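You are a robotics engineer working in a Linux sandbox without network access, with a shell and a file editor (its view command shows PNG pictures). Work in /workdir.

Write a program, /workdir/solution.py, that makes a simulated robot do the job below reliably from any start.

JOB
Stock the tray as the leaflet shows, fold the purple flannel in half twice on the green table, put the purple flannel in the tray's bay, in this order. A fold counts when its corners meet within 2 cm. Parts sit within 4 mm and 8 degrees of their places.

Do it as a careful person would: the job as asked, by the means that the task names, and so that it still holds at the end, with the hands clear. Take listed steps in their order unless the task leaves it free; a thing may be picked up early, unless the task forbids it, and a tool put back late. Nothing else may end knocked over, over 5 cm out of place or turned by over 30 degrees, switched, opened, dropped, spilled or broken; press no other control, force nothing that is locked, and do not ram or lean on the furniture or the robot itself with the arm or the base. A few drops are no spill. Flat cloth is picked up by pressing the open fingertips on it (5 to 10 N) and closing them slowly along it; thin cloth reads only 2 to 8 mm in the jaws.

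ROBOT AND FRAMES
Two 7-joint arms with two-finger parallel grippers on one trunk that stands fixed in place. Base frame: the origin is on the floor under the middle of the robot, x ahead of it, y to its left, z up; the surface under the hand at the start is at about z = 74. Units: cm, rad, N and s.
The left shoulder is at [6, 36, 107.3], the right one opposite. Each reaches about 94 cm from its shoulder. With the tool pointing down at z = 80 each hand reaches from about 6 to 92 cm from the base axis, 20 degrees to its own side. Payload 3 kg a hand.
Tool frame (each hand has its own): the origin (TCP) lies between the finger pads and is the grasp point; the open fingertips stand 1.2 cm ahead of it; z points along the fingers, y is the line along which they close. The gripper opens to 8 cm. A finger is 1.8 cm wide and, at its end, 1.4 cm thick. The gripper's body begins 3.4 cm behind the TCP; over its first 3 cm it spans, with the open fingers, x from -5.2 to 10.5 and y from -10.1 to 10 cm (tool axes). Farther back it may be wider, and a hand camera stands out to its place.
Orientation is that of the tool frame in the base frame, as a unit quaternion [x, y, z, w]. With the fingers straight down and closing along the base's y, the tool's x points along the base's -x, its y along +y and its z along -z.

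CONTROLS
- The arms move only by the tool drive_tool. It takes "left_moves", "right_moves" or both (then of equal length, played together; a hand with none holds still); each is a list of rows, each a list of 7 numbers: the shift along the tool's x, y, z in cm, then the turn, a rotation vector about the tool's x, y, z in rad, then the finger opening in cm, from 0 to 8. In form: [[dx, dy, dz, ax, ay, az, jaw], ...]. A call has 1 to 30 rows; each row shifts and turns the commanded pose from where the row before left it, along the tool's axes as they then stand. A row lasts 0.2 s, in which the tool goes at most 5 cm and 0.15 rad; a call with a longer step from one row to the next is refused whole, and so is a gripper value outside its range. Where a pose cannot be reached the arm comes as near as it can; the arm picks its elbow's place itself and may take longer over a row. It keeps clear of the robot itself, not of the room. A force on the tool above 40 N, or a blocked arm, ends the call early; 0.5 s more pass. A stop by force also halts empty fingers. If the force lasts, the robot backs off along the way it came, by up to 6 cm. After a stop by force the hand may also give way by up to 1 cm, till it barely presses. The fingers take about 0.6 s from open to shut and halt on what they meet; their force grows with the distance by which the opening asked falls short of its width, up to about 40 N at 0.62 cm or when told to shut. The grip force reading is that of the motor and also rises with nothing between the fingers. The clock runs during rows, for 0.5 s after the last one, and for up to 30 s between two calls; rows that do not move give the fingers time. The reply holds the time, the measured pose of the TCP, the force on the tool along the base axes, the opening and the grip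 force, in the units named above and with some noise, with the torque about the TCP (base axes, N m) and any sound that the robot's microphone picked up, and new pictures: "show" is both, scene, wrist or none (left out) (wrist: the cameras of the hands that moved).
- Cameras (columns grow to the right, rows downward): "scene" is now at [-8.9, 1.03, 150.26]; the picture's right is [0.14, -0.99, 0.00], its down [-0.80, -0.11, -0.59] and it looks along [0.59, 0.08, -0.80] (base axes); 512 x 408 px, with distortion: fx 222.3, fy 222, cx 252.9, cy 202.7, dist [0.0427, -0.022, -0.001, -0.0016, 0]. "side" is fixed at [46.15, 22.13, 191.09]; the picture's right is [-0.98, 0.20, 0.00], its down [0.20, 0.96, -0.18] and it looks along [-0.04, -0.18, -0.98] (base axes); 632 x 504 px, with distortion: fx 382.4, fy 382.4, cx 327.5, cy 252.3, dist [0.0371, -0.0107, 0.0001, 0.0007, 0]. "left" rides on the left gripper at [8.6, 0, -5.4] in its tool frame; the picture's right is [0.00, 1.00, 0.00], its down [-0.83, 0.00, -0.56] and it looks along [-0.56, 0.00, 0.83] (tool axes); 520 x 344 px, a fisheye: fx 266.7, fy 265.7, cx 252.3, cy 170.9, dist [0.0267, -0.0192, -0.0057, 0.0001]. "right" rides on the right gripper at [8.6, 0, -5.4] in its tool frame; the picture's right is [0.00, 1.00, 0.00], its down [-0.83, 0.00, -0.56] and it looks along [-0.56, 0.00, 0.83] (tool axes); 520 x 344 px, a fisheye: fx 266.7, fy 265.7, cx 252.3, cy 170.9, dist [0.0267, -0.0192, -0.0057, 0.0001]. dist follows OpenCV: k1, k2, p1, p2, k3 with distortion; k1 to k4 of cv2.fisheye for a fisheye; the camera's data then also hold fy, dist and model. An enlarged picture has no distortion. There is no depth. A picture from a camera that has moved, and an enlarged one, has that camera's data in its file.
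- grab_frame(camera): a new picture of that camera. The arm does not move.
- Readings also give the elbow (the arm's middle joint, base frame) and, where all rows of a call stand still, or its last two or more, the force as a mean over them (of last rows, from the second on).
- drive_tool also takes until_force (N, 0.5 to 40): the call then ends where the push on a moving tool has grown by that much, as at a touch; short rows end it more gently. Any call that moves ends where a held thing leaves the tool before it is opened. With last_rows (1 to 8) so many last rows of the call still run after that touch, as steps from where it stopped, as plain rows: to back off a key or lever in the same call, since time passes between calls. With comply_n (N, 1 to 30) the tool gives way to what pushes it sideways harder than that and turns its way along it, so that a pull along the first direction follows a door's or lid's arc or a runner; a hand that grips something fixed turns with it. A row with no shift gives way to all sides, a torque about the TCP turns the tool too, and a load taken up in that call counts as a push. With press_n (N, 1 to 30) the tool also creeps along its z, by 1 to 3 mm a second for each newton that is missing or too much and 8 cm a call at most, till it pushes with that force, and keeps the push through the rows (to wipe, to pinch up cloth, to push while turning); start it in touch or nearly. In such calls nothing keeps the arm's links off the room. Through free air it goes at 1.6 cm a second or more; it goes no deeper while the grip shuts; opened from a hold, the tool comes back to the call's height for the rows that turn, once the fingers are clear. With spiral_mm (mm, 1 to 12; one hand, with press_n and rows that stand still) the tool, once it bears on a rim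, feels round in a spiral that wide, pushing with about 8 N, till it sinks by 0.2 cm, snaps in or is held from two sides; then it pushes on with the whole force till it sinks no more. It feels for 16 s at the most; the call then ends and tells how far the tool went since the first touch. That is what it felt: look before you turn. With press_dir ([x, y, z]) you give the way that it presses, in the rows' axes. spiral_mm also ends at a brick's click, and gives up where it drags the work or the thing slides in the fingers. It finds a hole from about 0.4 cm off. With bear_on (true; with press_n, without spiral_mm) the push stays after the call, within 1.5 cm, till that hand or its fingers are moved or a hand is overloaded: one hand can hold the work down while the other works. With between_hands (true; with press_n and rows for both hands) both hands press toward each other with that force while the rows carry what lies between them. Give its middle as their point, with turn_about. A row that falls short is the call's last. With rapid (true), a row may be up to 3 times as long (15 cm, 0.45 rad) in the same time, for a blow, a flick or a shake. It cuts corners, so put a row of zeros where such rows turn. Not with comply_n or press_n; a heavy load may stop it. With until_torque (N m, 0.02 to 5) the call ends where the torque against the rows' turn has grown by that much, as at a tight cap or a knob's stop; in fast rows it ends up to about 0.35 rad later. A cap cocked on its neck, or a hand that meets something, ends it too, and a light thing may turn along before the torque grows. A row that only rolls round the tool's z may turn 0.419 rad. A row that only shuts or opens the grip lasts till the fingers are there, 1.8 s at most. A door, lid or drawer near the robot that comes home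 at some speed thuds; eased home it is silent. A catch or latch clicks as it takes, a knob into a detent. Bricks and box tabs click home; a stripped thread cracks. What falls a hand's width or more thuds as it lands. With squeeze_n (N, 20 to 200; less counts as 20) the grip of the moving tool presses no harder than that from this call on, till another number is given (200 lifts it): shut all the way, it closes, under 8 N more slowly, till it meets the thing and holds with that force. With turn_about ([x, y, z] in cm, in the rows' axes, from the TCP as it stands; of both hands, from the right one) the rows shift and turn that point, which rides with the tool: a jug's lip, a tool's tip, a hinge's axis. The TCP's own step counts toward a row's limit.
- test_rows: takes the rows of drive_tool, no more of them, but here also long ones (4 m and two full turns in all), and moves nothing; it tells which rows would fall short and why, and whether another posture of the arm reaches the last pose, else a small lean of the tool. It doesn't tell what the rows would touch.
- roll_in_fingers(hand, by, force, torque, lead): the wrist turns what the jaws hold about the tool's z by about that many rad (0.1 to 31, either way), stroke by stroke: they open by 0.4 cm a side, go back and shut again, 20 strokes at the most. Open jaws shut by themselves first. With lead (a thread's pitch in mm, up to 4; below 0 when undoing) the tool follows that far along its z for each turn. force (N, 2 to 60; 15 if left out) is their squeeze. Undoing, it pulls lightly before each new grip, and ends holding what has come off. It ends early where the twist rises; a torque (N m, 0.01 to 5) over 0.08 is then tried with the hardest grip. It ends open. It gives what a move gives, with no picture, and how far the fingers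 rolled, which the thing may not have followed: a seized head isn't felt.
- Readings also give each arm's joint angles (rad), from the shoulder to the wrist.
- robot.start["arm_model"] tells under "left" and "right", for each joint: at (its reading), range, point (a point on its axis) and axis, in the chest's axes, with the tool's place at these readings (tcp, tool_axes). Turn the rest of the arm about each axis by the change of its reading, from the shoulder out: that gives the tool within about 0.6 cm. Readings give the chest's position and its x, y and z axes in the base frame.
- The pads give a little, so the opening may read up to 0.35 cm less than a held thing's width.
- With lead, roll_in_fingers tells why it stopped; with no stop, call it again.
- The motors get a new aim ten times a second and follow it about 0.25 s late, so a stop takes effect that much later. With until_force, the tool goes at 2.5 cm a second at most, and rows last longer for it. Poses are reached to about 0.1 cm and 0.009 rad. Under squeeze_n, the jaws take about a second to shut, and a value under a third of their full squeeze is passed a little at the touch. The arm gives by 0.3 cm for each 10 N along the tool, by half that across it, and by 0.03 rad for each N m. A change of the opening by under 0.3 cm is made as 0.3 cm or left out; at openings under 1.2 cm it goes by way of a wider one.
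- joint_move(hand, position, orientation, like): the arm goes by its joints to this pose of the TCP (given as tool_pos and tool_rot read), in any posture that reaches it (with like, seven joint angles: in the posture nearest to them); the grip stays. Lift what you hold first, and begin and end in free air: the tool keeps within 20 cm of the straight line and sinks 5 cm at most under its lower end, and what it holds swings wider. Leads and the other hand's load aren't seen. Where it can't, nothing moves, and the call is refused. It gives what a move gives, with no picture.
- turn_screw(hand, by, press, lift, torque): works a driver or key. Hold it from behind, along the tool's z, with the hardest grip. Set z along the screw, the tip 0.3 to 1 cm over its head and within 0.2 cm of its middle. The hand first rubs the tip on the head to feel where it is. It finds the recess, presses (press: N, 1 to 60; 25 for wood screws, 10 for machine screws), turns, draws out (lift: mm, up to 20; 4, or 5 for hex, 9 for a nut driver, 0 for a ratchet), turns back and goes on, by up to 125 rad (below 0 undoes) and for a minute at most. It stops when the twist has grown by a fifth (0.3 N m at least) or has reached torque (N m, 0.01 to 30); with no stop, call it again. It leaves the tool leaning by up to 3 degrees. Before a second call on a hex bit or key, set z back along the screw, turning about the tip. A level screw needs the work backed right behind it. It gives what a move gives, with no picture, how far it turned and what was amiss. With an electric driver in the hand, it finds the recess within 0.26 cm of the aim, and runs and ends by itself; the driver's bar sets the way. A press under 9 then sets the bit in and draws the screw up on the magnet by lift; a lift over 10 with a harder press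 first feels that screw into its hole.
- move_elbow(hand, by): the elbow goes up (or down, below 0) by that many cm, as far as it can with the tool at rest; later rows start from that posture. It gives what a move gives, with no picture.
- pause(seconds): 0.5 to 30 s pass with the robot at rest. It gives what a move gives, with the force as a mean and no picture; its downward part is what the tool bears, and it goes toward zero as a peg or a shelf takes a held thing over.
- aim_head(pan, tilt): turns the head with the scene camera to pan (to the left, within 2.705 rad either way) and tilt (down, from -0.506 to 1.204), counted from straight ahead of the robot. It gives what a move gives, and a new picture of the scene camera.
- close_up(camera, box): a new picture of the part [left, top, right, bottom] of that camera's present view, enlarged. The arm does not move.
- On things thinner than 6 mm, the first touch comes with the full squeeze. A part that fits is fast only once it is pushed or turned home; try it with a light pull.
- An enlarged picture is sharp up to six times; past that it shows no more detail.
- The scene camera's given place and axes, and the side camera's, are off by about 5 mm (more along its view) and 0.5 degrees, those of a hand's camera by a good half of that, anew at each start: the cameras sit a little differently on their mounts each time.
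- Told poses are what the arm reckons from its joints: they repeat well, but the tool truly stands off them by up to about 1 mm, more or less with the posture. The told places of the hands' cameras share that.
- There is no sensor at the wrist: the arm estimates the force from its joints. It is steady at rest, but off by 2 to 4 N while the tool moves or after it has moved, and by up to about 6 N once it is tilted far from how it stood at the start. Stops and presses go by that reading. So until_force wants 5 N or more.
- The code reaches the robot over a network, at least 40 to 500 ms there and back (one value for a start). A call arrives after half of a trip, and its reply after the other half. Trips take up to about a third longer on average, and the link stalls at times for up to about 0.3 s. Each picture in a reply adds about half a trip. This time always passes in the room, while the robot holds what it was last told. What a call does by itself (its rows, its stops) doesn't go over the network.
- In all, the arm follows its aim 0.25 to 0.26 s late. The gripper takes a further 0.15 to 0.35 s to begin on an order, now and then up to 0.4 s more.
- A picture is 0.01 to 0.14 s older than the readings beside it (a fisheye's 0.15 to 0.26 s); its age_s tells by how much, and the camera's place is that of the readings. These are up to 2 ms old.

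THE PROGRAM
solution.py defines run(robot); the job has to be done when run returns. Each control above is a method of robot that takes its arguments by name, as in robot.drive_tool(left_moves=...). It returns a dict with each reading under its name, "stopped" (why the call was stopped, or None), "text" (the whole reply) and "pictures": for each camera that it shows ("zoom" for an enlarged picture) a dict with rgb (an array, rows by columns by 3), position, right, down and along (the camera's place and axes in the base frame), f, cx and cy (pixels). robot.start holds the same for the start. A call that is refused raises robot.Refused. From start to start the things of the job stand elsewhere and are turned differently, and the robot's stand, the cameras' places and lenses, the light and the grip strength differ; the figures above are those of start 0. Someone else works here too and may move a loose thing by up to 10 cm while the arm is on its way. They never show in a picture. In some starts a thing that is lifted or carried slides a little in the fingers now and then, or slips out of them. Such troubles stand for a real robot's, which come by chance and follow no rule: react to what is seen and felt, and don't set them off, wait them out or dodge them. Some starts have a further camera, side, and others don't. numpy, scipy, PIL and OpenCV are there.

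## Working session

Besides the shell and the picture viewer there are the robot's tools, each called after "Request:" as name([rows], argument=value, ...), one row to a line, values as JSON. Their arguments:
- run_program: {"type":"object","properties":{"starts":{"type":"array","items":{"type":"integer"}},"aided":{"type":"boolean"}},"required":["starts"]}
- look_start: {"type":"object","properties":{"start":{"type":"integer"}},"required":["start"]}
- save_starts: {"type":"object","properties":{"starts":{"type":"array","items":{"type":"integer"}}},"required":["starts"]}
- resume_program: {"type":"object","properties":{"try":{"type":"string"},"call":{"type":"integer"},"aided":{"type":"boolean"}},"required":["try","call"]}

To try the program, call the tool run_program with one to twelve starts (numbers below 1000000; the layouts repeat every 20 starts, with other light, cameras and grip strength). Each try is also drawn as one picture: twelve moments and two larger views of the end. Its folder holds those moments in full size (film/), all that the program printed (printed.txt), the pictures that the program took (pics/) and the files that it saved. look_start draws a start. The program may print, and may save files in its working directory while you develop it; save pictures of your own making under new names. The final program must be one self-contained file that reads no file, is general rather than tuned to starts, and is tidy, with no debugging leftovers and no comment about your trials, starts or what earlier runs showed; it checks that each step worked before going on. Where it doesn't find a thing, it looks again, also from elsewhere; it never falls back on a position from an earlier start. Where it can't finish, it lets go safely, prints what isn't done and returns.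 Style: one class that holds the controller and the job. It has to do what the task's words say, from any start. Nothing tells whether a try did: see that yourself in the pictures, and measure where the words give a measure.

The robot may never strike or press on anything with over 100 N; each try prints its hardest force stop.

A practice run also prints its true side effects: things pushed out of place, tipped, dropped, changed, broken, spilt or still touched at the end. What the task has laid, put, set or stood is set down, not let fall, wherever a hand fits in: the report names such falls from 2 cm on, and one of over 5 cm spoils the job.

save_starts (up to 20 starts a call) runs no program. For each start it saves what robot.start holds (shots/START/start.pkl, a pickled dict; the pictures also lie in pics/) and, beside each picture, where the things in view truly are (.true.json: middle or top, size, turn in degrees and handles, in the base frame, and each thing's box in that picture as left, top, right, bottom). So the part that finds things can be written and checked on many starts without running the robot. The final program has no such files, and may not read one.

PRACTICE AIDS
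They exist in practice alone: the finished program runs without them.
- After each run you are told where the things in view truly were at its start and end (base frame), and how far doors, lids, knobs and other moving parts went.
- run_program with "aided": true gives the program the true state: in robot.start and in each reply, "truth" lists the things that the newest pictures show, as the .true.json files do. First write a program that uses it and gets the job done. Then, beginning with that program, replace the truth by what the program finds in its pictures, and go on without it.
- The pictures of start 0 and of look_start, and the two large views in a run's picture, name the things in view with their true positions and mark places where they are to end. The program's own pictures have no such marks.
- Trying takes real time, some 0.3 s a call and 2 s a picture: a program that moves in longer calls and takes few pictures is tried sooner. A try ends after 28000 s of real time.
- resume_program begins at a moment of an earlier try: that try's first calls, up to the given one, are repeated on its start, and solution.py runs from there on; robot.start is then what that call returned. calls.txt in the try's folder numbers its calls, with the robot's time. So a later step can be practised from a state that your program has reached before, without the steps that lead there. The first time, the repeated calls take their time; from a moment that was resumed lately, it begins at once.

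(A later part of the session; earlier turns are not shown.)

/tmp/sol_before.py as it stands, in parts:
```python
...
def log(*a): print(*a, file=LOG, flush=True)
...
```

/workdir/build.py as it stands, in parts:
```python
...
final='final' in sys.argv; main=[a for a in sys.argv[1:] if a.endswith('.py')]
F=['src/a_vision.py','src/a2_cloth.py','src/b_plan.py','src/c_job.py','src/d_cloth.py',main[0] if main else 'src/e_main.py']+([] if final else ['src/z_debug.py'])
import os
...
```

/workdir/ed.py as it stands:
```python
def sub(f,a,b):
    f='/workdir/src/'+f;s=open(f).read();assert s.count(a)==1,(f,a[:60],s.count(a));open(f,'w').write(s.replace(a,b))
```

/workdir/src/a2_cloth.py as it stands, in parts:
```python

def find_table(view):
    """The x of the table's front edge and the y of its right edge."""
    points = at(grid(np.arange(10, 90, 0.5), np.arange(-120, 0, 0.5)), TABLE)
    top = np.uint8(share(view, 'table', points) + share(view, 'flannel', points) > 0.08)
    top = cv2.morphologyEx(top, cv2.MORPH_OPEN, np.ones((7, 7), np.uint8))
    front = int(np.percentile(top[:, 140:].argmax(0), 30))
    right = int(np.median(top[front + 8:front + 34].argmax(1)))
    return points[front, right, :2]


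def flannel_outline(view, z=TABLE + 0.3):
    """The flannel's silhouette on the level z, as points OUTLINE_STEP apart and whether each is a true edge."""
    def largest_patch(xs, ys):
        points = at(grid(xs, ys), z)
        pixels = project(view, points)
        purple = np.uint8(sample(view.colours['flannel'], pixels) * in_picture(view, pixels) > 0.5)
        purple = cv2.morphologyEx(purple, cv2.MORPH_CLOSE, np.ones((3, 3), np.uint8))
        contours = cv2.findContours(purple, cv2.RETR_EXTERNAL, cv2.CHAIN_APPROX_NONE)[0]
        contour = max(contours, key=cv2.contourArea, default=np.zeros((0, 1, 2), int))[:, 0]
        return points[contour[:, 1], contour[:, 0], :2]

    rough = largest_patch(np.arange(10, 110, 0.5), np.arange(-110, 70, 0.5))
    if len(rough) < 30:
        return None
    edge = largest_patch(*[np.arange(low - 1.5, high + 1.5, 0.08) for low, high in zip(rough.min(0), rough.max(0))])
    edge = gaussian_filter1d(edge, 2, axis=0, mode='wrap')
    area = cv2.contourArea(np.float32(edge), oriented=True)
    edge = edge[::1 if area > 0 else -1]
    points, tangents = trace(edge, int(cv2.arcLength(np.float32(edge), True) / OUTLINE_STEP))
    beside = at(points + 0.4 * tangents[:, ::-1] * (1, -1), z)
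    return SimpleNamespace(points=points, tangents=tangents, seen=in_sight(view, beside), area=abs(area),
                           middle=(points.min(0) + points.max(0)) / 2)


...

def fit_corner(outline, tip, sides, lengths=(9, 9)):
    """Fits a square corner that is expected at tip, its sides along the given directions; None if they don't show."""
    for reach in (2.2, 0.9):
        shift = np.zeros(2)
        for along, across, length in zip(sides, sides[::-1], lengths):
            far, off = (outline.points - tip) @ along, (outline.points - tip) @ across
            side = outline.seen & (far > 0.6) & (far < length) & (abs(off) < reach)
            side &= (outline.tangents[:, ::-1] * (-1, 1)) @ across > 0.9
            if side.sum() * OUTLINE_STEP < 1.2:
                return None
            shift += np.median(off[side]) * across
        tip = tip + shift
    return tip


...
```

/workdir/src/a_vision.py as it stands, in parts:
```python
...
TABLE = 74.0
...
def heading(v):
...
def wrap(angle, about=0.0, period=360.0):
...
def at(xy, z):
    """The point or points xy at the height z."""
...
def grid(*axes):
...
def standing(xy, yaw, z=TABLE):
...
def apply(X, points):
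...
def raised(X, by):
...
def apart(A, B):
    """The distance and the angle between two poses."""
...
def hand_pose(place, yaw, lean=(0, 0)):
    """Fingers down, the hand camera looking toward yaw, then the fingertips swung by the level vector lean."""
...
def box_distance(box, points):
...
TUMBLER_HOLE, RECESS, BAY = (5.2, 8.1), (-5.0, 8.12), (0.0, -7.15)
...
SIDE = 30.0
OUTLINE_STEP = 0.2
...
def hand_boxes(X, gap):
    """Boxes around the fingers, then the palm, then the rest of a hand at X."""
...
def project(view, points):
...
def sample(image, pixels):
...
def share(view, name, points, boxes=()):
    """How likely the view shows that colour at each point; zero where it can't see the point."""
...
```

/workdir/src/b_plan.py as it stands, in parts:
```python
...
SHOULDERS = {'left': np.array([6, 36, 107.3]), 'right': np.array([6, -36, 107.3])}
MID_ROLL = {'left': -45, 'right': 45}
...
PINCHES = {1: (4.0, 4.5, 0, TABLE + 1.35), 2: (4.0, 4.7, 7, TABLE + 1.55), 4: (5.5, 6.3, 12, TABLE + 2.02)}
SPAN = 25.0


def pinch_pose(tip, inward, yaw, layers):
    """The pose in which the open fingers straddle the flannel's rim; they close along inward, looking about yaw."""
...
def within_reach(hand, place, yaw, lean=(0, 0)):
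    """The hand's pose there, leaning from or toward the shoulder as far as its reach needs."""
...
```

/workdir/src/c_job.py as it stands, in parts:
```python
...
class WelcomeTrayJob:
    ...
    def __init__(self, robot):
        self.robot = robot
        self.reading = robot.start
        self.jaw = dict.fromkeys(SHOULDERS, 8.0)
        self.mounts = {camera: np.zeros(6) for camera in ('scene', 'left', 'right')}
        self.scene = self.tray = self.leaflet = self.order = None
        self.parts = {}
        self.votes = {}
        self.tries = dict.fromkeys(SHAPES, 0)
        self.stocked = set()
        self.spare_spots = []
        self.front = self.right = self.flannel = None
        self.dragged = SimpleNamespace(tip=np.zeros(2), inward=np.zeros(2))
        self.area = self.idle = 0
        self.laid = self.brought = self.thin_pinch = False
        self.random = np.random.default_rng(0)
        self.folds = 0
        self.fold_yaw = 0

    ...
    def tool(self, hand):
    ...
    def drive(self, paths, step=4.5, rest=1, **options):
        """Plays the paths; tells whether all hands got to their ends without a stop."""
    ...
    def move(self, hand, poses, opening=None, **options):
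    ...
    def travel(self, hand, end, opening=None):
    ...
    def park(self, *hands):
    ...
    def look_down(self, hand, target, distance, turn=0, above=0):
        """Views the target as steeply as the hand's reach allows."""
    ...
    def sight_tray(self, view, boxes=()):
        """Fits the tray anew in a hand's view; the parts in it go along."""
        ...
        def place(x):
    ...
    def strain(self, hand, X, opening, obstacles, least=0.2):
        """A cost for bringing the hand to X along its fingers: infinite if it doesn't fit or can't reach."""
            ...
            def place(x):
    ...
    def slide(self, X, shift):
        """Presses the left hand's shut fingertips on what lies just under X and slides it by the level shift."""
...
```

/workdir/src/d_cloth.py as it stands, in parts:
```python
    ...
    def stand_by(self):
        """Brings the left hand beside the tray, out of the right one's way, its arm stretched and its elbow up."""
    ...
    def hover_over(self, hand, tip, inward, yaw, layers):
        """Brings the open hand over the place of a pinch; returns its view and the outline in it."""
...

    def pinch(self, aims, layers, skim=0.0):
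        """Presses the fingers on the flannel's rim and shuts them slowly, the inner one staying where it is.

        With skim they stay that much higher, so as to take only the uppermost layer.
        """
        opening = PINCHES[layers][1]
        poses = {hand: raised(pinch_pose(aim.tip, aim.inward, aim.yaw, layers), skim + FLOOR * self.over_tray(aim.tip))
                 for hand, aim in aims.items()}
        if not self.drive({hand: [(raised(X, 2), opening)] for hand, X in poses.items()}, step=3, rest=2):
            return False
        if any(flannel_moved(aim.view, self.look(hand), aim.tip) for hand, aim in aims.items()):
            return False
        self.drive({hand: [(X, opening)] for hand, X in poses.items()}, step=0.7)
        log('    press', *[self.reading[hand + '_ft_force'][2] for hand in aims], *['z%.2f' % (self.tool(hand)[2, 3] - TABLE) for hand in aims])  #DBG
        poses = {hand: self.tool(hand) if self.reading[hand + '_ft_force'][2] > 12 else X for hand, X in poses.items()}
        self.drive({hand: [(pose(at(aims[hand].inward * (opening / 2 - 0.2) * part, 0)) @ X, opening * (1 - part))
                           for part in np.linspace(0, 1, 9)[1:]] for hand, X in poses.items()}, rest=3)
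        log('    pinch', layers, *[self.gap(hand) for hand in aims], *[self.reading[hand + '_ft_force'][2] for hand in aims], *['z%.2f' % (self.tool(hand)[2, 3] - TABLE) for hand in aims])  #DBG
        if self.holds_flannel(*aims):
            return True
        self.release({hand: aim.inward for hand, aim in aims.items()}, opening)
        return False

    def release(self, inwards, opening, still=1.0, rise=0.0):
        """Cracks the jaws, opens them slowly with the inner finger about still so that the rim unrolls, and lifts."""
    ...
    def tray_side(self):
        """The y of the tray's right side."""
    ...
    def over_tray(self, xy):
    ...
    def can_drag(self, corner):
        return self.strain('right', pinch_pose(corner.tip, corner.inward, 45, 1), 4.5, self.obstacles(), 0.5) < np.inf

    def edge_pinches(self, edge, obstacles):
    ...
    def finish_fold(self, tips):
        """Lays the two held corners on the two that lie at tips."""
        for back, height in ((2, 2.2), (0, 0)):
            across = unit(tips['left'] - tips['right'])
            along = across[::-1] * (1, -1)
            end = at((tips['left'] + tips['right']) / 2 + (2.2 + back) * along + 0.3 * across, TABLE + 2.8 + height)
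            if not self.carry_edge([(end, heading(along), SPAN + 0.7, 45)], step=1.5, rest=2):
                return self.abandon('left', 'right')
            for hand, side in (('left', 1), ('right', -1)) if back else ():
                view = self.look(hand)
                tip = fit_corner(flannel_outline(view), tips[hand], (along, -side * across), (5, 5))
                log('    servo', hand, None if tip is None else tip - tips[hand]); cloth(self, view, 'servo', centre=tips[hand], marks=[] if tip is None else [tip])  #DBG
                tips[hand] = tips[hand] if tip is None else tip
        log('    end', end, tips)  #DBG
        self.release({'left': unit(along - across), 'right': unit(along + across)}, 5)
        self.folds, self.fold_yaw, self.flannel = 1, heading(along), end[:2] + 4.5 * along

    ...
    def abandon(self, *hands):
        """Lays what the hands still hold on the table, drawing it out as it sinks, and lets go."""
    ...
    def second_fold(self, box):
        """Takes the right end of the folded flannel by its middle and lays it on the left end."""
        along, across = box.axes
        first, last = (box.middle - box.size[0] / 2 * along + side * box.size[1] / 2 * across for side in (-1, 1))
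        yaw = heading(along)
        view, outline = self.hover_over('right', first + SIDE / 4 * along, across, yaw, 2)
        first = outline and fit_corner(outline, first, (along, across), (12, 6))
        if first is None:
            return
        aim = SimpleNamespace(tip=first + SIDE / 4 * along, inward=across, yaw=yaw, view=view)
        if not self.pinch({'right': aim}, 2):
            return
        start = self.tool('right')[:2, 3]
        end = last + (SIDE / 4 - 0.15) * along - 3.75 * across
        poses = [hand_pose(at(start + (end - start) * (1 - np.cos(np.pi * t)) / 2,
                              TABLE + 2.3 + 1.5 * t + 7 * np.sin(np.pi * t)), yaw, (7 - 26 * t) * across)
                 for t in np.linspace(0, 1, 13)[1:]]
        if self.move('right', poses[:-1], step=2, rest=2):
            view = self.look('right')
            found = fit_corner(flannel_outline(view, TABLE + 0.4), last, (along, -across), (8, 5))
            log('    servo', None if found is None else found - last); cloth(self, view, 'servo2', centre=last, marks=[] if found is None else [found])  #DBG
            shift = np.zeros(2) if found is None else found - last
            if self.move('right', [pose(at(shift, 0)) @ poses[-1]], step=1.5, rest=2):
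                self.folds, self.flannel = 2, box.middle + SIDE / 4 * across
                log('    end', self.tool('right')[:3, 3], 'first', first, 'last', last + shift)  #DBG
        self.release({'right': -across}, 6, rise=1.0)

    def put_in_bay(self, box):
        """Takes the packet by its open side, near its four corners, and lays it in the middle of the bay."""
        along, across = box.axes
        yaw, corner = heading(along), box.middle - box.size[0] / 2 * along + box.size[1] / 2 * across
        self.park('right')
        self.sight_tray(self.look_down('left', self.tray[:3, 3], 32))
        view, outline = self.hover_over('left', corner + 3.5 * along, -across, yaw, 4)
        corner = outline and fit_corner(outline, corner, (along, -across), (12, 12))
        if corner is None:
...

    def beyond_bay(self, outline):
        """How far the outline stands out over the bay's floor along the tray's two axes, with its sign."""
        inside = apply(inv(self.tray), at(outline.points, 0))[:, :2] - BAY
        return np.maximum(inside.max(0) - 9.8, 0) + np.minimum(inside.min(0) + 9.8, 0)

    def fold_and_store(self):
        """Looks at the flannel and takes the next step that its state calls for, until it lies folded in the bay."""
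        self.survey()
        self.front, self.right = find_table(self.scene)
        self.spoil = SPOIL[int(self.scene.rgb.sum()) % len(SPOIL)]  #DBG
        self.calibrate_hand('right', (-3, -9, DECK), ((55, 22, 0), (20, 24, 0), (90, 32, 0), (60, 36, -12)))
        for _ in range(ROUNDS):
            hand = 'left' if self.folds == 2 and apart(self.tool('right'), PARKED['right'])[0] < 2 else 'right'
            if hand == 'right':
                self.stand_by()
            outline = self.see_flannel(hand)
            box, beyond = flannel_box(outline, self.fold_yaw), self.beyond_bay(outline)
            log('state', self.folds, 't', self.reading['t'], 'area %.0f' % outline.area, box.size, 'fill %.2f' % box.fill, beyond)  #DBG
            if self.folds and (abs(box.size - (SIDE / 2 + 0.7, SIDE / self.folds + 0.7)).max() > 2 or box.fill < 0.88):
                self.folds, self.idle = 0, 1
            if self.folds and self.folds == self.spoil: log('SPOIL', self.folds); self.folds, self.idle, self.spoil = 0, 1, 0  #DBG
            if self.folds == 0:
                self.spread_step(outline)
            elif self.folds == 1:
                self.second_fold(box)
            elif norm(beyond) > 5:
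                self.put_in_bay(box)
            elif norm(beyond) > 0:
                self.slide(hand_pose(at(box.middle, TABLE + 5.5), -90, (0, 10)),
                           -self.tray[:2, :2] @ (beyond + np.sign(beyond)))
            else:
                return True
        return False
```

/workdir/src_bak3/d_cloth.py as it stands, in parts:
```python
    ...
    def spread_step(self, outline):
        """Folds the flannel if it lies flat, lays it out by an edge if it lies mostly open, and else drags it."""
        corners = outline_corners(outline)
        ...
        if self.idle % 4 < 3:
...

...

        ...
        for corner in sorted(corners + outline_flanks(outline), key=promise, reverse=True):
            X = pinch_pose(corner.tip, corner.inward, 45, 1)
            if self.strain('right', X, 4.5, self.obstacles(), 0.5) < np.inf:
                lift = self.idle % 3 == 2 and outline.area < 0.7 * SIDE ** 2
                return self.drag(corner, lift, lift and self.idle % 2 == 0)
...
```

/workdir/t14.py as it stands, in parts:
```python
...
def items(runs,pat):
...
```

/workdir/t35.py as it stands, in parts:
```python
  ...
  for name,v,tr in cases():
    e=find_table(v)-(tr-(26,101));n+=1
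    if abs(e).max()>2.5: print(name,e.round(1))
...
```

```bash
cd /workdir; cp -r src src_bak6; cat > p10.py <<'E'
from ed import sub
import re
s=open('src/d_cloth.py').read()
a=s.index('    def put_in_bay(self, box):');b=s.index('    def beyond_bay(')
s=s[:a]+'''    def wipe_to(self, box, place):
        """Presses the right hand's open fingertips on the packet and slides and turns it along the table."""
        self.stand_by()
        turn = wrap(heading(place[:, 0]) - heading(box.axes[0]))
        yaw = heading(box.middle - SHOULDERS['right'][:2]) + MID_ROLL['right'] - turn / 2
        X = hand_pose(at(box.middle, TABLE + 3.2), yaw)
        if self.travel('right', raised(X, 5), 6):
            base = self.reading['right_ft_force'][2]  #DBG
            self.move('right', [X], step=1.5, until_force=8)
            self.move('right', [self.tool('right')], rest=6, press_n=6)
            z = min(self.tool('right')[2, 3], TABLE + 3)
            log('  WIPE z%.2f' % (self.tool('right')[2, 3] - TABLE), base, self.reading['right_ft_force'], 'turn %.0f' % turn, place[:2, 3])  #DBG
            self.move('right', [hand_pose(at(box.middle + (place[:2, 3] - box.middle) * t, z), yaw + turn * t)
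                                for t in np.linspace(0, 1, 7)], step=1, rest=2)
            log('    wiped', self.reading['right_ft_force'])  #DBG
            self.fold_yaw, self.flannel = heading(place[:, 0]), place[:2, 3]
        self.move('right', [raised(self.tool('right'), 9)])

    def put_in_bay(self, box):
        """Takes the packet by the middle of its last crease, draws it over the wall and lays it in the bay."""
        along, across = box.axes
        tip = box.middle - box.size[1] / 2 * across
        self.park('right')
        self.sight_tray(self.look_down('left', self.tray[:3, 3], 32))
        view, outline = self.hover_over('left', tip, across, 0, 4)
        offset = outline and side_offset(outline, tip - 6 * along, along, across, 12, 2.2)
        log('    crease', offset)  #DBG
        if offset is None or not self.pinch(
                {'left': SimpleNamespace(tip=tip + offset * across, inward=across, view=view, yaw=0)}, 4):
            return
        start = self.tool('left')
        x, y, _ = apply(inv(self.tray), start[:3, 3])
        rise = np.clip(-10.3 - y, -5, 2)
        poses = [within_reach('left', apply(self.tray, place), heading(self.tray[:, 0]), -lean * self.tray[:2, 1])
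                 for *place, lean in ((x, y + rise / 2, 7, 6), (0, y + rise, 12, 0), (0, -10.3, 12, 0),
                                      (0, -7.7, 8, 0), (0, -5.6, 5, 0))]
        if self.move('left', [raised(start, 1)] + poses, step=1.3, rest=2):
            self.fold_yaw, self.flannel = heading(-self.tray[:, 0]), apply(self.tray, at(BAY, 0))[:2]
            return self.release({'left': -self.tray[:2, 1]}, 6.5, still=0.3, rise=1.2)
        self.abandon('left')
        self.folds = 2

'''+s[b:]
open('src/d_cloth.py','w').write(s)
sub('d_cloth.py','''        """How far the outline stands out over the bay's floor along the tray's two axes, with its sign."""
        inside = apply(inv(self.tray), at(outline.points, 0))[:, :2] - BAY
        return np.maximum(inside.max(0) - 9.8, 0) + np.minimum(inside.min(0) + 9.8, 0)
''','''        """How far the outline stands out over the bay's walls."""
        return abs(apply(inv(self.tray), at(outline.points, 0))[:, :2] - BAY).max() - 10.2

    def store_step(self, box):
        """Brings the packet beside the bay, with its last crease toward it, and from there into it."""
        beside = self.tray @ standing((0, -32), 180, 0)
        far, angle = apart(standing(box.middle, heading(box.axes[0])), beside)
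        if far < 2.5 and angle < 8 or self.over_tray(box.middle + 6 * self.tray[:2, 1]):
            self.carries += 1
            self.put_in_bay(box)
        else:
            self.wipe_to(box, beside)
''')
sub('d_cloth.py','''            if self.folds and (abs(box.size - (SIDE / 2 + 0.7, SIDE / self.folds + 0.7)).max() > 2 or box.fill < 0.88):
                self.folds, self.idle = 0, 1
''','''            slack = 1.35 if self.over_tray(box.middle) else 1
            if self.folds and (abs(box.size - (SIDE / 2 + 0.7, SIDE / self.folds + 0.7)).max() > 2 * slack
                               or 1 - box.fill > 0.12 * slack):
                self.folds, self.idle, self.carries = 0, 1, 0
''')
sub('d_cloth.py','''            elif norm(beyond) > 5:
                self.put_in_bay(box)
            elif norm(beyond) > 0:
                self.slide(hand_pose(at(box.middle, TABLE + 5.5), -90, (0, 10)),
                           -self.tray[:2, :2] @ (beyond + np.sign(beyond)))
''','''            elif beyond > min(0.4 + 0.5 * self.carries, 2.5):
                self.store_step(box)
''')
sub('d_cloth.py',"""'fill %.2f' % box.fill, beyond)""","""'fill %.2f' % box.fill, 'beyond %.1f' % beyond, apply(inv(self.tray), at(box.middle, 0))[:2], '%.0f' % heading(box.axes[0]))""")
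sub('c_job.py','''        self.area = self.idle = 0
        self.laid = self.brought = self.thin_pinch = False''','''        self.area = self.idle = self.carries = 0
        self.laid = self.brought = False''')
sub('a2_cloth.py','''def fit_corner(outline, tip, sides, lengths=(9, 9)):
    """Fits a square corner that is expected at tip, its sides along the given directions; None if they don't show."""
    for reach in (2.2, 0.9):
        shift = np.zeros(2)
        for along, across, length in zip(sides, sides[::-1], lengths):
            far, off = (outline.points - tip) @ along, (outline.points - tip) @ across
            side = outline.seen & (far > 0.6) & (far < length) & (abs(off) < reach)
            side &= (outline.tangents[:, ::-1] * (-1, 1)) @ across > 0.9
            if side.sum() * OUTLINE_STEP < 1.2:
                return None
            shift += np.median(off[side]) * across
        tip = tip + shift
    return tip
''','''def side_offset(outline, start, along, inward, length, reach):
    """How far inward of its expected line a side of the flannel runs; None if it doesn't show within reach."""
    far, off = (outline.points - start) @ along, (outline.points - start) @ inward
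    side = outline.seen & (far > 0.6) & (far < length) & (abs(off) < reach)
    side &= (outline.tangents[:, ::-1] * (-1, 1)) @ inward > 0.9
    return np.median(off[side]) if side.sum() * OUTLINE_STEP >= 1.2 else None


def fit_corner(outline, tip, sides, lengths=(9, 9)):
    """Fits a square corner that is expected at tip, its sides along the given directions; None if they don't show."""
    for reach in (2.2, 0.9):
        offsets = [outline and side_offset(outline, tip, along, inward, length, reach)
                   for along, inward, length in zip(sides, sides[::-1], lengths)]
        if None in offsets:
            return None
        tip = tip + offsets[0] * sides[1] + offsets[1] * sides[0]
    return tip
''')
sub('d_cloth.py',"first = outline and fit_corner(outline, first,","first = fit_corner(outline, first,")
sub('d_cloth.py',"(2.2 + back) * along + 0.3 * across","(2.2 + back) * along + 0.55 * across")
sub('d_cloth.py',"(SIDE / 4 - 0.15) * along - 3.75 * across","(SIDE / 4 - 0.15) * along - 3.35 * across")
sub('d_cloth.py','''        if not self.drive({hand: [(raised(X, 2), opening)] for hand, X in poses.items()}, step=3, rest=2):
            return False
''','''        if not (all(self.room_to_pinch(X, opening) for X in poses.values())
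                and self.drive({hand: [(raised(X, 2), opening)] for hand, X in poses.items()}, step=3, rest=2)):
            return False
''')
sub('d_cloth.py','''    def pinch(self, aims, layers, skim=0.0):''','''    def room_to_pinch(self, X, opening):
        """Whether nothing but the flannel lies under the hand or between its fingers."""
        obstacles = self.obstacles()
        obstacles = np.vstack([at(obstacles, TABLE + 1)[obstacles[:, 2] < TABLE + 3], obstacles])
        return all(box_distance(box, obstacles).min() > 0.3 for gap in (opening, 1) for box in hand_boxes(X, gap))

    def pinch(self, aims, layers, skim=0.0):''')
sub('d_cloth.py','''        return self.strain('right', pinch_pose(corner.tip, corner.inward, 45, 1), 4.5, self.obstacles(), 0.5) < np.inf
''','''        X = pinch_pose(corner.tip, corner.inward, 45, 1)
        return self.strain('right', X, 4.5, self.obstacles(), 0.5) < np.inf and self.room_to_pinch(X, 4.5)
''')
a=open('src/a2_cloth.py').read()
i=a.index('def find_table(view):');j=a.index('def flannel_outline(')
a=a[:i]+'''def find_table(view):
    """The x of the table's front edge, and the y as far to the right as its top, green or in glare, goes on."""
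    points = at(grid(np.arange(10, 90, 0.5), np.arange(-120, 0, 0.5)), TABLE)
    top = share(view, 'table', points) + share(view, 'flannel', points) > 0.08
    rows = top[:, 140:].mean(1)
    front = max(range(12, 100), key=lambda row: rows[row:row + 12].sum() - rows[row - 12:row].sum())
    top |= sample(view.colour[..., 2], project(view, points)) > 0.1
    gaps = np.flatnonzero(gaussian_filter1d(top[front + 8:front + 40].mean(0), 2) < 0.25)
    return points[front, max(gaps, default=0), :2]


'''+a[j:]
open('src/a2_cloth.py','w').write(a)
sub('d_cloth.py','''        self.front, self.right = find_table(self.scene)
''','''        self.front, self.right = np.maximum(find_table(self.scene), (0, self.tray_side() - LANE))
        log('table', self.front, self.right, self.tray[:2, 3] - (26, 101))  #DBG
''')
sub('b_plan.py','SPAN = 25.0\n','SPAN = 25.0\nLANE = 83.0\n')
E
python3 p10.py; sed -i 's/e=find_table(v)-(tr-(26,101))/e=np.maximum(find_table(v),(0,tr[1]-101))-(tr-(26,101))/; s/>2.5/>1.5/' t35.py; python3 t35.py; python3 build.py
```

```text
64
1995 lines
```

```bash
cd /workdir; grep -a -v "^  *see\|hover\|joints\|changed\|press" runs/035_start88/log.txt | sed -n 1,200p | cut -c1-150
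```

```text
calibrate left [ 0.21 -0.01 -0.26 -0.12 -0.25  0.28] 0.98 E[0.07 0.03 0.  ] y0 t0/0
calibrate scene [ 0.47 -0.2   0.61 -0.21  0.18  0.01] 0.99 E[0.07 0.03 0.  ] y0 t0/0
survey pink 0.82 E[-0.04 -0.13  0.  ] y176 t0/0
survey yellow 0.92 E[ 0.21 -0.07  0.  ] y100 t0/0
survey green 0.84 E[ 0.04 -0.13  0.  ] y-178 t0/0
survey tumbler 0.89 E[ 0.09 -0.04  0.  ] y0 t0/0
survey dish 0.88 E[ 0.21 -0.07  0.  ] y-0 t0/0
survey soap 0.68 E[0.2  0.05 0.  ] y2 t0/0
survey black 0.93 E[-0.02 -0.09  0.  ] y91 t0/0
yellow t 38.3
  plan cost 1.9 pitch 0 yaw -73 place yaw -30
  sight yellow 0.88 E[ 0.02 -0.08  0.  ] y80 t0/0
  plan cost 2.3 pitch 0 yaw -170 place yaw 30
  sight yellow 0.84 E[ 0.05 -0.08  0.  ] y-2 t0/0
  plan cost 2.2 pitch 0 yaw 38 place yaw -40
  sight yellow 0.82 E[ 0.06 -0.05  0.  ] y1 t0/0
  held 0.71 0.72 0.74 dev [-0.03  0.02 -0.19][ 0. -0. -0.] E[ 0.   -0.12  0.17] y1 t0/0
  label turn -2 doubt 2 E[ 0.12 -0.04  0.  ] y-1 t0/0
  grip 2.6 39.0
  held 0.65 0.82 0.76 dev [ 0.07 -0.02 -0.29][-0. -1. -2.] E[-0.17  0.06  0.25] y3 t0/0
  tray 0.97 E[-0.04 -0.02  0.  ] y-0 t0/0
  down (0, 0) above 0.30 [0.3, 1.7, 3.1]
  tray 0.94 E[0.09 0.06 0.  ] y0 t0/0
  sight yellow 0.83 E[-0.03 -0.06  0.  ] y0 t0/0
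  check [-0.08  0.06  0.  ] turn -2.1 doubt 2
black t 89.2
  plan cost 2.0 pitch 0 yaw -31 place yaw -30
  sight black 0.83 E[ 0.01 -0.02  0.  ] y2 t0/0
  plan cost 6.6 pitch 0 yaw -28 place yaw -120
  sight black 0.82 E[ 0.03 -0.03  0.  ] y2 t0/0
  held 0.92 0.74 0.77 dev [0.01 0.   0.09][ 0. -1. -2.] E[ 0.09 -0.04 -0.08] y4 t1/0
  label turn 2 doubt 2 E[ 0.1  -0.05  0.  ] y3 t0/0
  grip 2.6 39.0
  held 0.76 0.85 0.54 dev [0.14 0.01 0.02][ 0. -2.  0.] E[ 0.07 -0.03  0.03] y3 t2/0
  tray 0.98 E[0.08 0.04 0.  ] y0 t0/0
  down (0, 0) above 0.02 [1.1, 2.3, 0.6]
  tray 0.94 E[0.06 0.06 0.  ] y0 t0/0
  sight black 0.83 E[ 0.03 -0.07  0.  ] y-120 t0/0
  check [-0.04 -0.09  0.  ] turn -122.3 doubt 20
pink t 117.1
  plan cost 2.1 pitch 0 yaw -46 place yaw -30
  sight pink 0.79 E[-0.02 -0.1   0.  ] y1 t0/0
  plan cost 2.0 pitch 0 yaw -25 place yaw -30
  sight pink 0.80 E[-0.01 -0.1   0.  ] y1 t0/0
green t 132.8
  plan cost 2.1 pitch 0 yaw -68 place yaw -50
  sight green 0.74 E[-0.04 -0.13  0.  ] y-0 t0/0
  plan cost 2.2 pitch 0 yaw -63 place yaw -60
  sight green 0.75 E[-0.02 -0.11  0.  ] y1 t0/0
black t 145.1
  plan cost 2.5 pitch 0 yaw -152 place yaw -30
  sight black 0.75 E[ 0.07 -0.09  0.  ] y-43 t0/0
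  plan cost 2.1 pitch 0 yaw -15 place yaw 30
  sight black 0.80 E[ 0.06 -0.12  0.  ] y-37 t0/0
  held 0.49 0.46 0.42 dev [ 0.07  0.03 -0.04][ 0.  0. -1.] E[-0.02 -0.07  0.12] y-36 t1/0
  label turn 0 doubt 6 E[-0.13 -0.06  0.  ] y-37 t0/0
  grip 2.6 38.8
  held 0.63 0.77 0.52 dev [ 0.11 -0.04 -0.1 ][-0. -0.  2.] E[-0.04 -0.11  0.14] y-38 t0/0
  tray 1.00 E[0.11 0.05 0.  ] y0 t0/0
  down (0, 0) above 0.18 [-0.1, 1.4, -1.0]
  tray 1.00 E[0.11 0.05 0.  ] y0 t0/0
  sight black 0.79 E[ 0.01 -0.05  0.  ] y-10 t0/0
  check [-0.08 -0.01  0.  ] turn 28.7 doubt 18
pink t 175.3
  plan cost 2.8 pitch 0 yaw 159 place yaw -20
  sight pink 0.75 E[-0.04 -0.09  0.  ] y-0 t0/0
  plan cost 2.1 pitch 0 yaw -26 place yaw -30
  sight pink 0.81 E[-0.01 -0.11  0.  ] y0 t0/0
  held 0.59 0.82 0.53 dev [ 0.28  0.11 -0.29][ 0. -1. -2.] E[-0.18  0.    0.26] y2 t1/0
  label turn 0 doubt 2 E[ 0.04 -0.09  0.  ] y1 t0/0
  grip 2.6 39.3
  held 0.66 0.86 0.79 dev [ 0.19 -0.   -0.29][-0. -0. -2.] E[-0.05  0.05  0.22] y2 t1/0
  tray 0.94 E[0.12 0.01 0.  ] y0 t0/0
  down (0, 0) above 0.27 [-0.3, 0.5, -1.1]
  tray 0.90 E[0.1  0.01 0.  ] y0 t0/0
  sight pink 0.88 E[ 0.02 -0.03  0.  ] y1 t0/0
  check [-0.08  0.05  0.  ] turn -1.7 doubt 2
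green t 215.0
  plan cost 3.8 pitch 0 yaw -170 place yaw 10
  sight green 0.78 E[ 0.01 -0.08  0.  ] y-1 t0/0
  plan cost 2.3 pitch 0 yaw 26 place yaw 30
  sight green 0.70 E[ 0.04 -0.1   0.  ] y-3 t0/0
  held 0.23 0.23 0.21 dev [-0.   0.1  0. ][-0.  1.  1.] E[-0.06 -0.1   0.02] y-3 t1/0
black t 236.9
  plan cost 2.1 pitch 0 yaw -1 place yaw -30
  sight black 0.85 E[ 0.   -0.07  0.  ] y-0 t0/0
  held 0.46 0.35 0.35 dev [ 0.05  0.07 -0.06][ 0. -1.  2.] E[-0.06 -0.08  0.05] y-2 t0/0
green t 247.4
  plan cost 2.2 pitch 0 yaw 24 place yaw 30
  sight green 0.71 E[ 0.03 -0.1   0.  ] y-1 t0/0
  held 0.23 0.25 0.25 dev [-0.07  0.04 -0.07][-0. -0.  2.] E[ 0.03 -0.08  0.12] y-3 t0/0
black t 258.9
  plan cost 2.1 pitch 0 yaw 9 place yaw -30
  sight black 0.85 E[ 0.05 -0.07  0.  ] y-1 t0/0
  held 0.46 0.36 0.30 dev [ 0.15  0.08 -0.12][ 0.  2. -1.] E[-0.16 -0.08  0.18] y-0 t2/0
green t 269.0
  plan cost 2.2 pitch 0 yaw 26 place yaw 30
  sight green 0.69 E[ 0.02 -0.09  0.  ] y-35 t0/0
  plan cost 1.9 pitch 0 yaw -68 place yaw -30
  sight green 0.72 E[-0.01 -0.13  0.  ] y-0 t0/0
  plan cost 2.3 pitch 0 yaw 27 place yaw 30
  sight green 0.69 E[ 0.03 -0.07  0.  ] y-35 t0/0
  plan cost 1.9 pitch 0 yaw -68 place yaw -30
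  sight green 0.72 E[ 0.   -0.15  0.  ] y0 t0/0
  plan cost 2.4 pitch 0 yaw 27 place yaw 30
  sight green 0.68 E[ 0.02 -0.07  0.  ] y-36 t0/0
  plan cost 1.9 pitch 0 yaw -69 place yaw -30
  sight green 0.74 E[-0.03 -0.13  0.  ] y-0 t0/0
  plan cost 2.3 pitch 0 yaw 27 place yaw 30
  sight green 0.68 E[ 0.03 -0.07  0.  ] y-35 t0/0
  plan cost 1.9 pitch 0 yaw -68 place yaw -30
  sight green 0.75 E[-0.  -0.1  0. ] y0 t0/0
black t 310.3
  plan cost 2.2 pitch 0 yaw 8 place yaw -30
  sight black 0.84 E[ 0.02 -0.1   0.  ] y-1 t0/0
  held 0.45 0.36 0.33 dev [0.08 0.12 0.04][ 0. -1. -1.] E[-0.09 -0.08 -0.01] y-0 t1/0
green t 322.9
  plan cost 2.3 pitch 0 yaw 27 place yaw 30
  sight green 0.70 E[ 0.03 -0.08  0.  ] y-35 t0/0
  plan cost 1.9 pitch 0 yaw -68 place yaw -30
  sight green 0.75 E[-0.01 -0.12  0.  ] y-0 t0/0
  plan cost 2.3 pitch 0 yaw 27 place yaw 30
  sight green 0.70 E[ 0.04 -0.09  0.  ] y-35 t0/0
  plan cost 1.9 pitch 0 yaw -68 place yaw -30
  sight green 0.73 E[-0.03 -0.14  0.  ] y0 t0/0
  plan cost 2.3 pitch 0 yaw 27 place yaw 30
  sight green 0.70 E[ 0.01 -0.06  0.  ] y-35 t0/0
  plan cost 1.9 pitch 0 yaw -68 place yaw -30
  sight green 0.74 E[-0.03 -0.12  0.  ] y-0 t0/0
  plan cost 2.3 pitch 0 yaw 27 place yaw 30
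  sight green 0.69 E[ 0.03 -0.07  0.  ] y-36 t0/0
  plan cost 1.9 pitch 0 yaw -69 place yaw -30
  sight green 0.72 E[-0.01 -0.12  0.  ] y-0 t0/0
black t 364.7
  plan cost 2.2 pitch 0 yaw 8 place yaw -30
  sight black 0.85 E[ 0.06 -0.09  0.  ] y-1 t0/0
  held 0.44 0.36 0.36 dev [ 0.17  0.03 -0.  ][ 0.  1. -3.] E[-0.17 -0.09 -0.04] y2 t1/0
green t 377.5
  plan cost 2.3 pitch 0 yaw 27 place yaw 30
  sight green 0.69 E[ 0.04 -0.1   0.  ] y-35 t0/0
  plan cost 1.9 pitch 0 yaw -68 place yaw -30
  sight green 0.72 E[-0.03 -0.11  0.  ] y-1 t0/0
  plan cost 2.3 pitch 0 yaw 26 place yaw 30
  sight green 0.71 E[ 0.03 -0.08  0.  ] y-36 t0/0
  plan cost 1.9 pitch 0 yaw -69 place yaw -30
  sight green 0.73 E[-0.02 -0.13  0.  ] y-1 t0/0
  plan cost 2.3 pitch 0 yaw 26 place yaw 30
  sight green 0.69 E[ 0.03 -0.09  0.  ] y-35 t0/0
  plan cost 1.9 pitch 0 yaw -68 place yaw -30
  sight green 0.75 E[-0.03 -0.12  0.  ] y-0 t0/0
  plan cost 2.3 pitch 0 yaw 27 place yaw 30
  sight green 0.70 E[ 0.03 -0.09  0.  ] y-35 t0/0
  plan cost 1.9 pitch 0 yaw -68 place yaw -30
  sight green 0.74 E[-0.05 -0.12  0.  ] y-1 t0/0
black t 419.0
  plan cost 2.2 pitch 0 yaw 8 place yaw -30
  sight black 0.85 E[ 0.06 -0.08  0.  ] y-1 t0/0
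  held 0.45 0.29 0.39 dev [-0.53 -0.09 -0.53][  2. -14.  12.] E[ 0.89 -0.11  0.63] y-12 t15/0
green t 432.5
  plan cost 2.2 pitch 0 yaw 26 place yaw 30
  sight green 0.69 E[ 0.02 -0.07  0.  ] y-35 t0/0
  plan cost 1.9 pitch 0 yaw -68 place yaw -30
  sight green 0.72 E[-0.01 -0.12  0.  ] y-1 t0/0
  plan cost 2.3 pitch 0 yaw 26 place yaw 30
  sight green 0.71 E[ 0.01 -0.1   0.  ] y-35 t0/0
  plan cost 1.9 pitch 0 yaw -68 place yaw -30
  sight green 0.73 E[-0.02 -0.12  0.  ] y-0 t0/0
  plan cost 2.3 pitch 0 yaw 27 place yaw 30
  sight green 0.70 E[ 0.04 -0.06  0.  ] y-36 t0/0
  plan cost 1.9 pitch 0 yaw -69 place yaw -30
  sight green 0.76 E[-0.05 -0.13  0.  ] y-0 t0/0
  plan cost 2.3 pitch 0 yaw 27 place yaw 30
  sight green 0.70 E[ 0.01 -0.12  0.  ] y-35 t0/0
  plan cost 1.9 pitch 0 yaw -68 place yaw -30
  sight green 0.71 E[-0.02 -0.12  0.  ] y-1 t0/0
black t 473.7
  plan cost 2.2 pitch 0 yaw 8 place yaw -30
  sight black 0.84 E[ 0.06 -0.07  0.  ] y-1 t0/0
  held 0.46 0.40 0.31 dev [ 0.2   0.04 -0.08][ 0. -0.  1.] E[-0.12 -0.08 -0.02] y-2 t0/0
green t 487.0
  plan cost 2.2 pitch 0 yaw 26 place yaw 30
  sight green 0.70 E[ 0.03 -0.09  0.  ] y-36 t0/0
  plan cost 1.9 pitch 0 yaw -69 place yaw -30
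  sight green 0.74 E[-0.04 -0.13  0.  ] y-1 t0/0
  plan cost 2.3 pitch 0 yaw 26 place yaw 30
  sight green 0.70 E[ 0.05 -0.1   0.  ] y-35 t0/0
  plan cost 1.9 pitch 0 yaw -68 place yaw -30
  sight green 0.77 E[-0.02 -0.12  0.  ] y-1 t0/0
  plan cost 2.3 pitch 0 yaw 26 place yaw 30
  sight green 0.69 E[ 0.02 -0.07  0.  ] y-36 t0/0
  plan cost 1.9 pitch 0 yaw -69 place yaw -30
  sight green 0.74 E[-0.02 -0.12  0.  ] y-0 t0/0
  plan cost 2.3 pitch 0 yaw 27 place yaw 30
  sight green 0.71 E[ 0.01 -0.08  0.  ] y-35 t0/0
  plan cost 1.9 pitch 0 yaw -68 place yaw -30
  sight green 0.75 E[-0.03 -0.13  0.  ] y-1 t0/0
black t 529.0
  plan cost 2.2 pitch 0 yaw 8 place yaw -30
  sight black 0.84 E[ 0.01 -0.08  0.  ] y-1 t0/0
  held 0.46 0.41 0.34 dev [0.12 0.01 0.06][-0.  0.  0.] E[-0.17 -0.08  0.  ] y-1 t0/0
```

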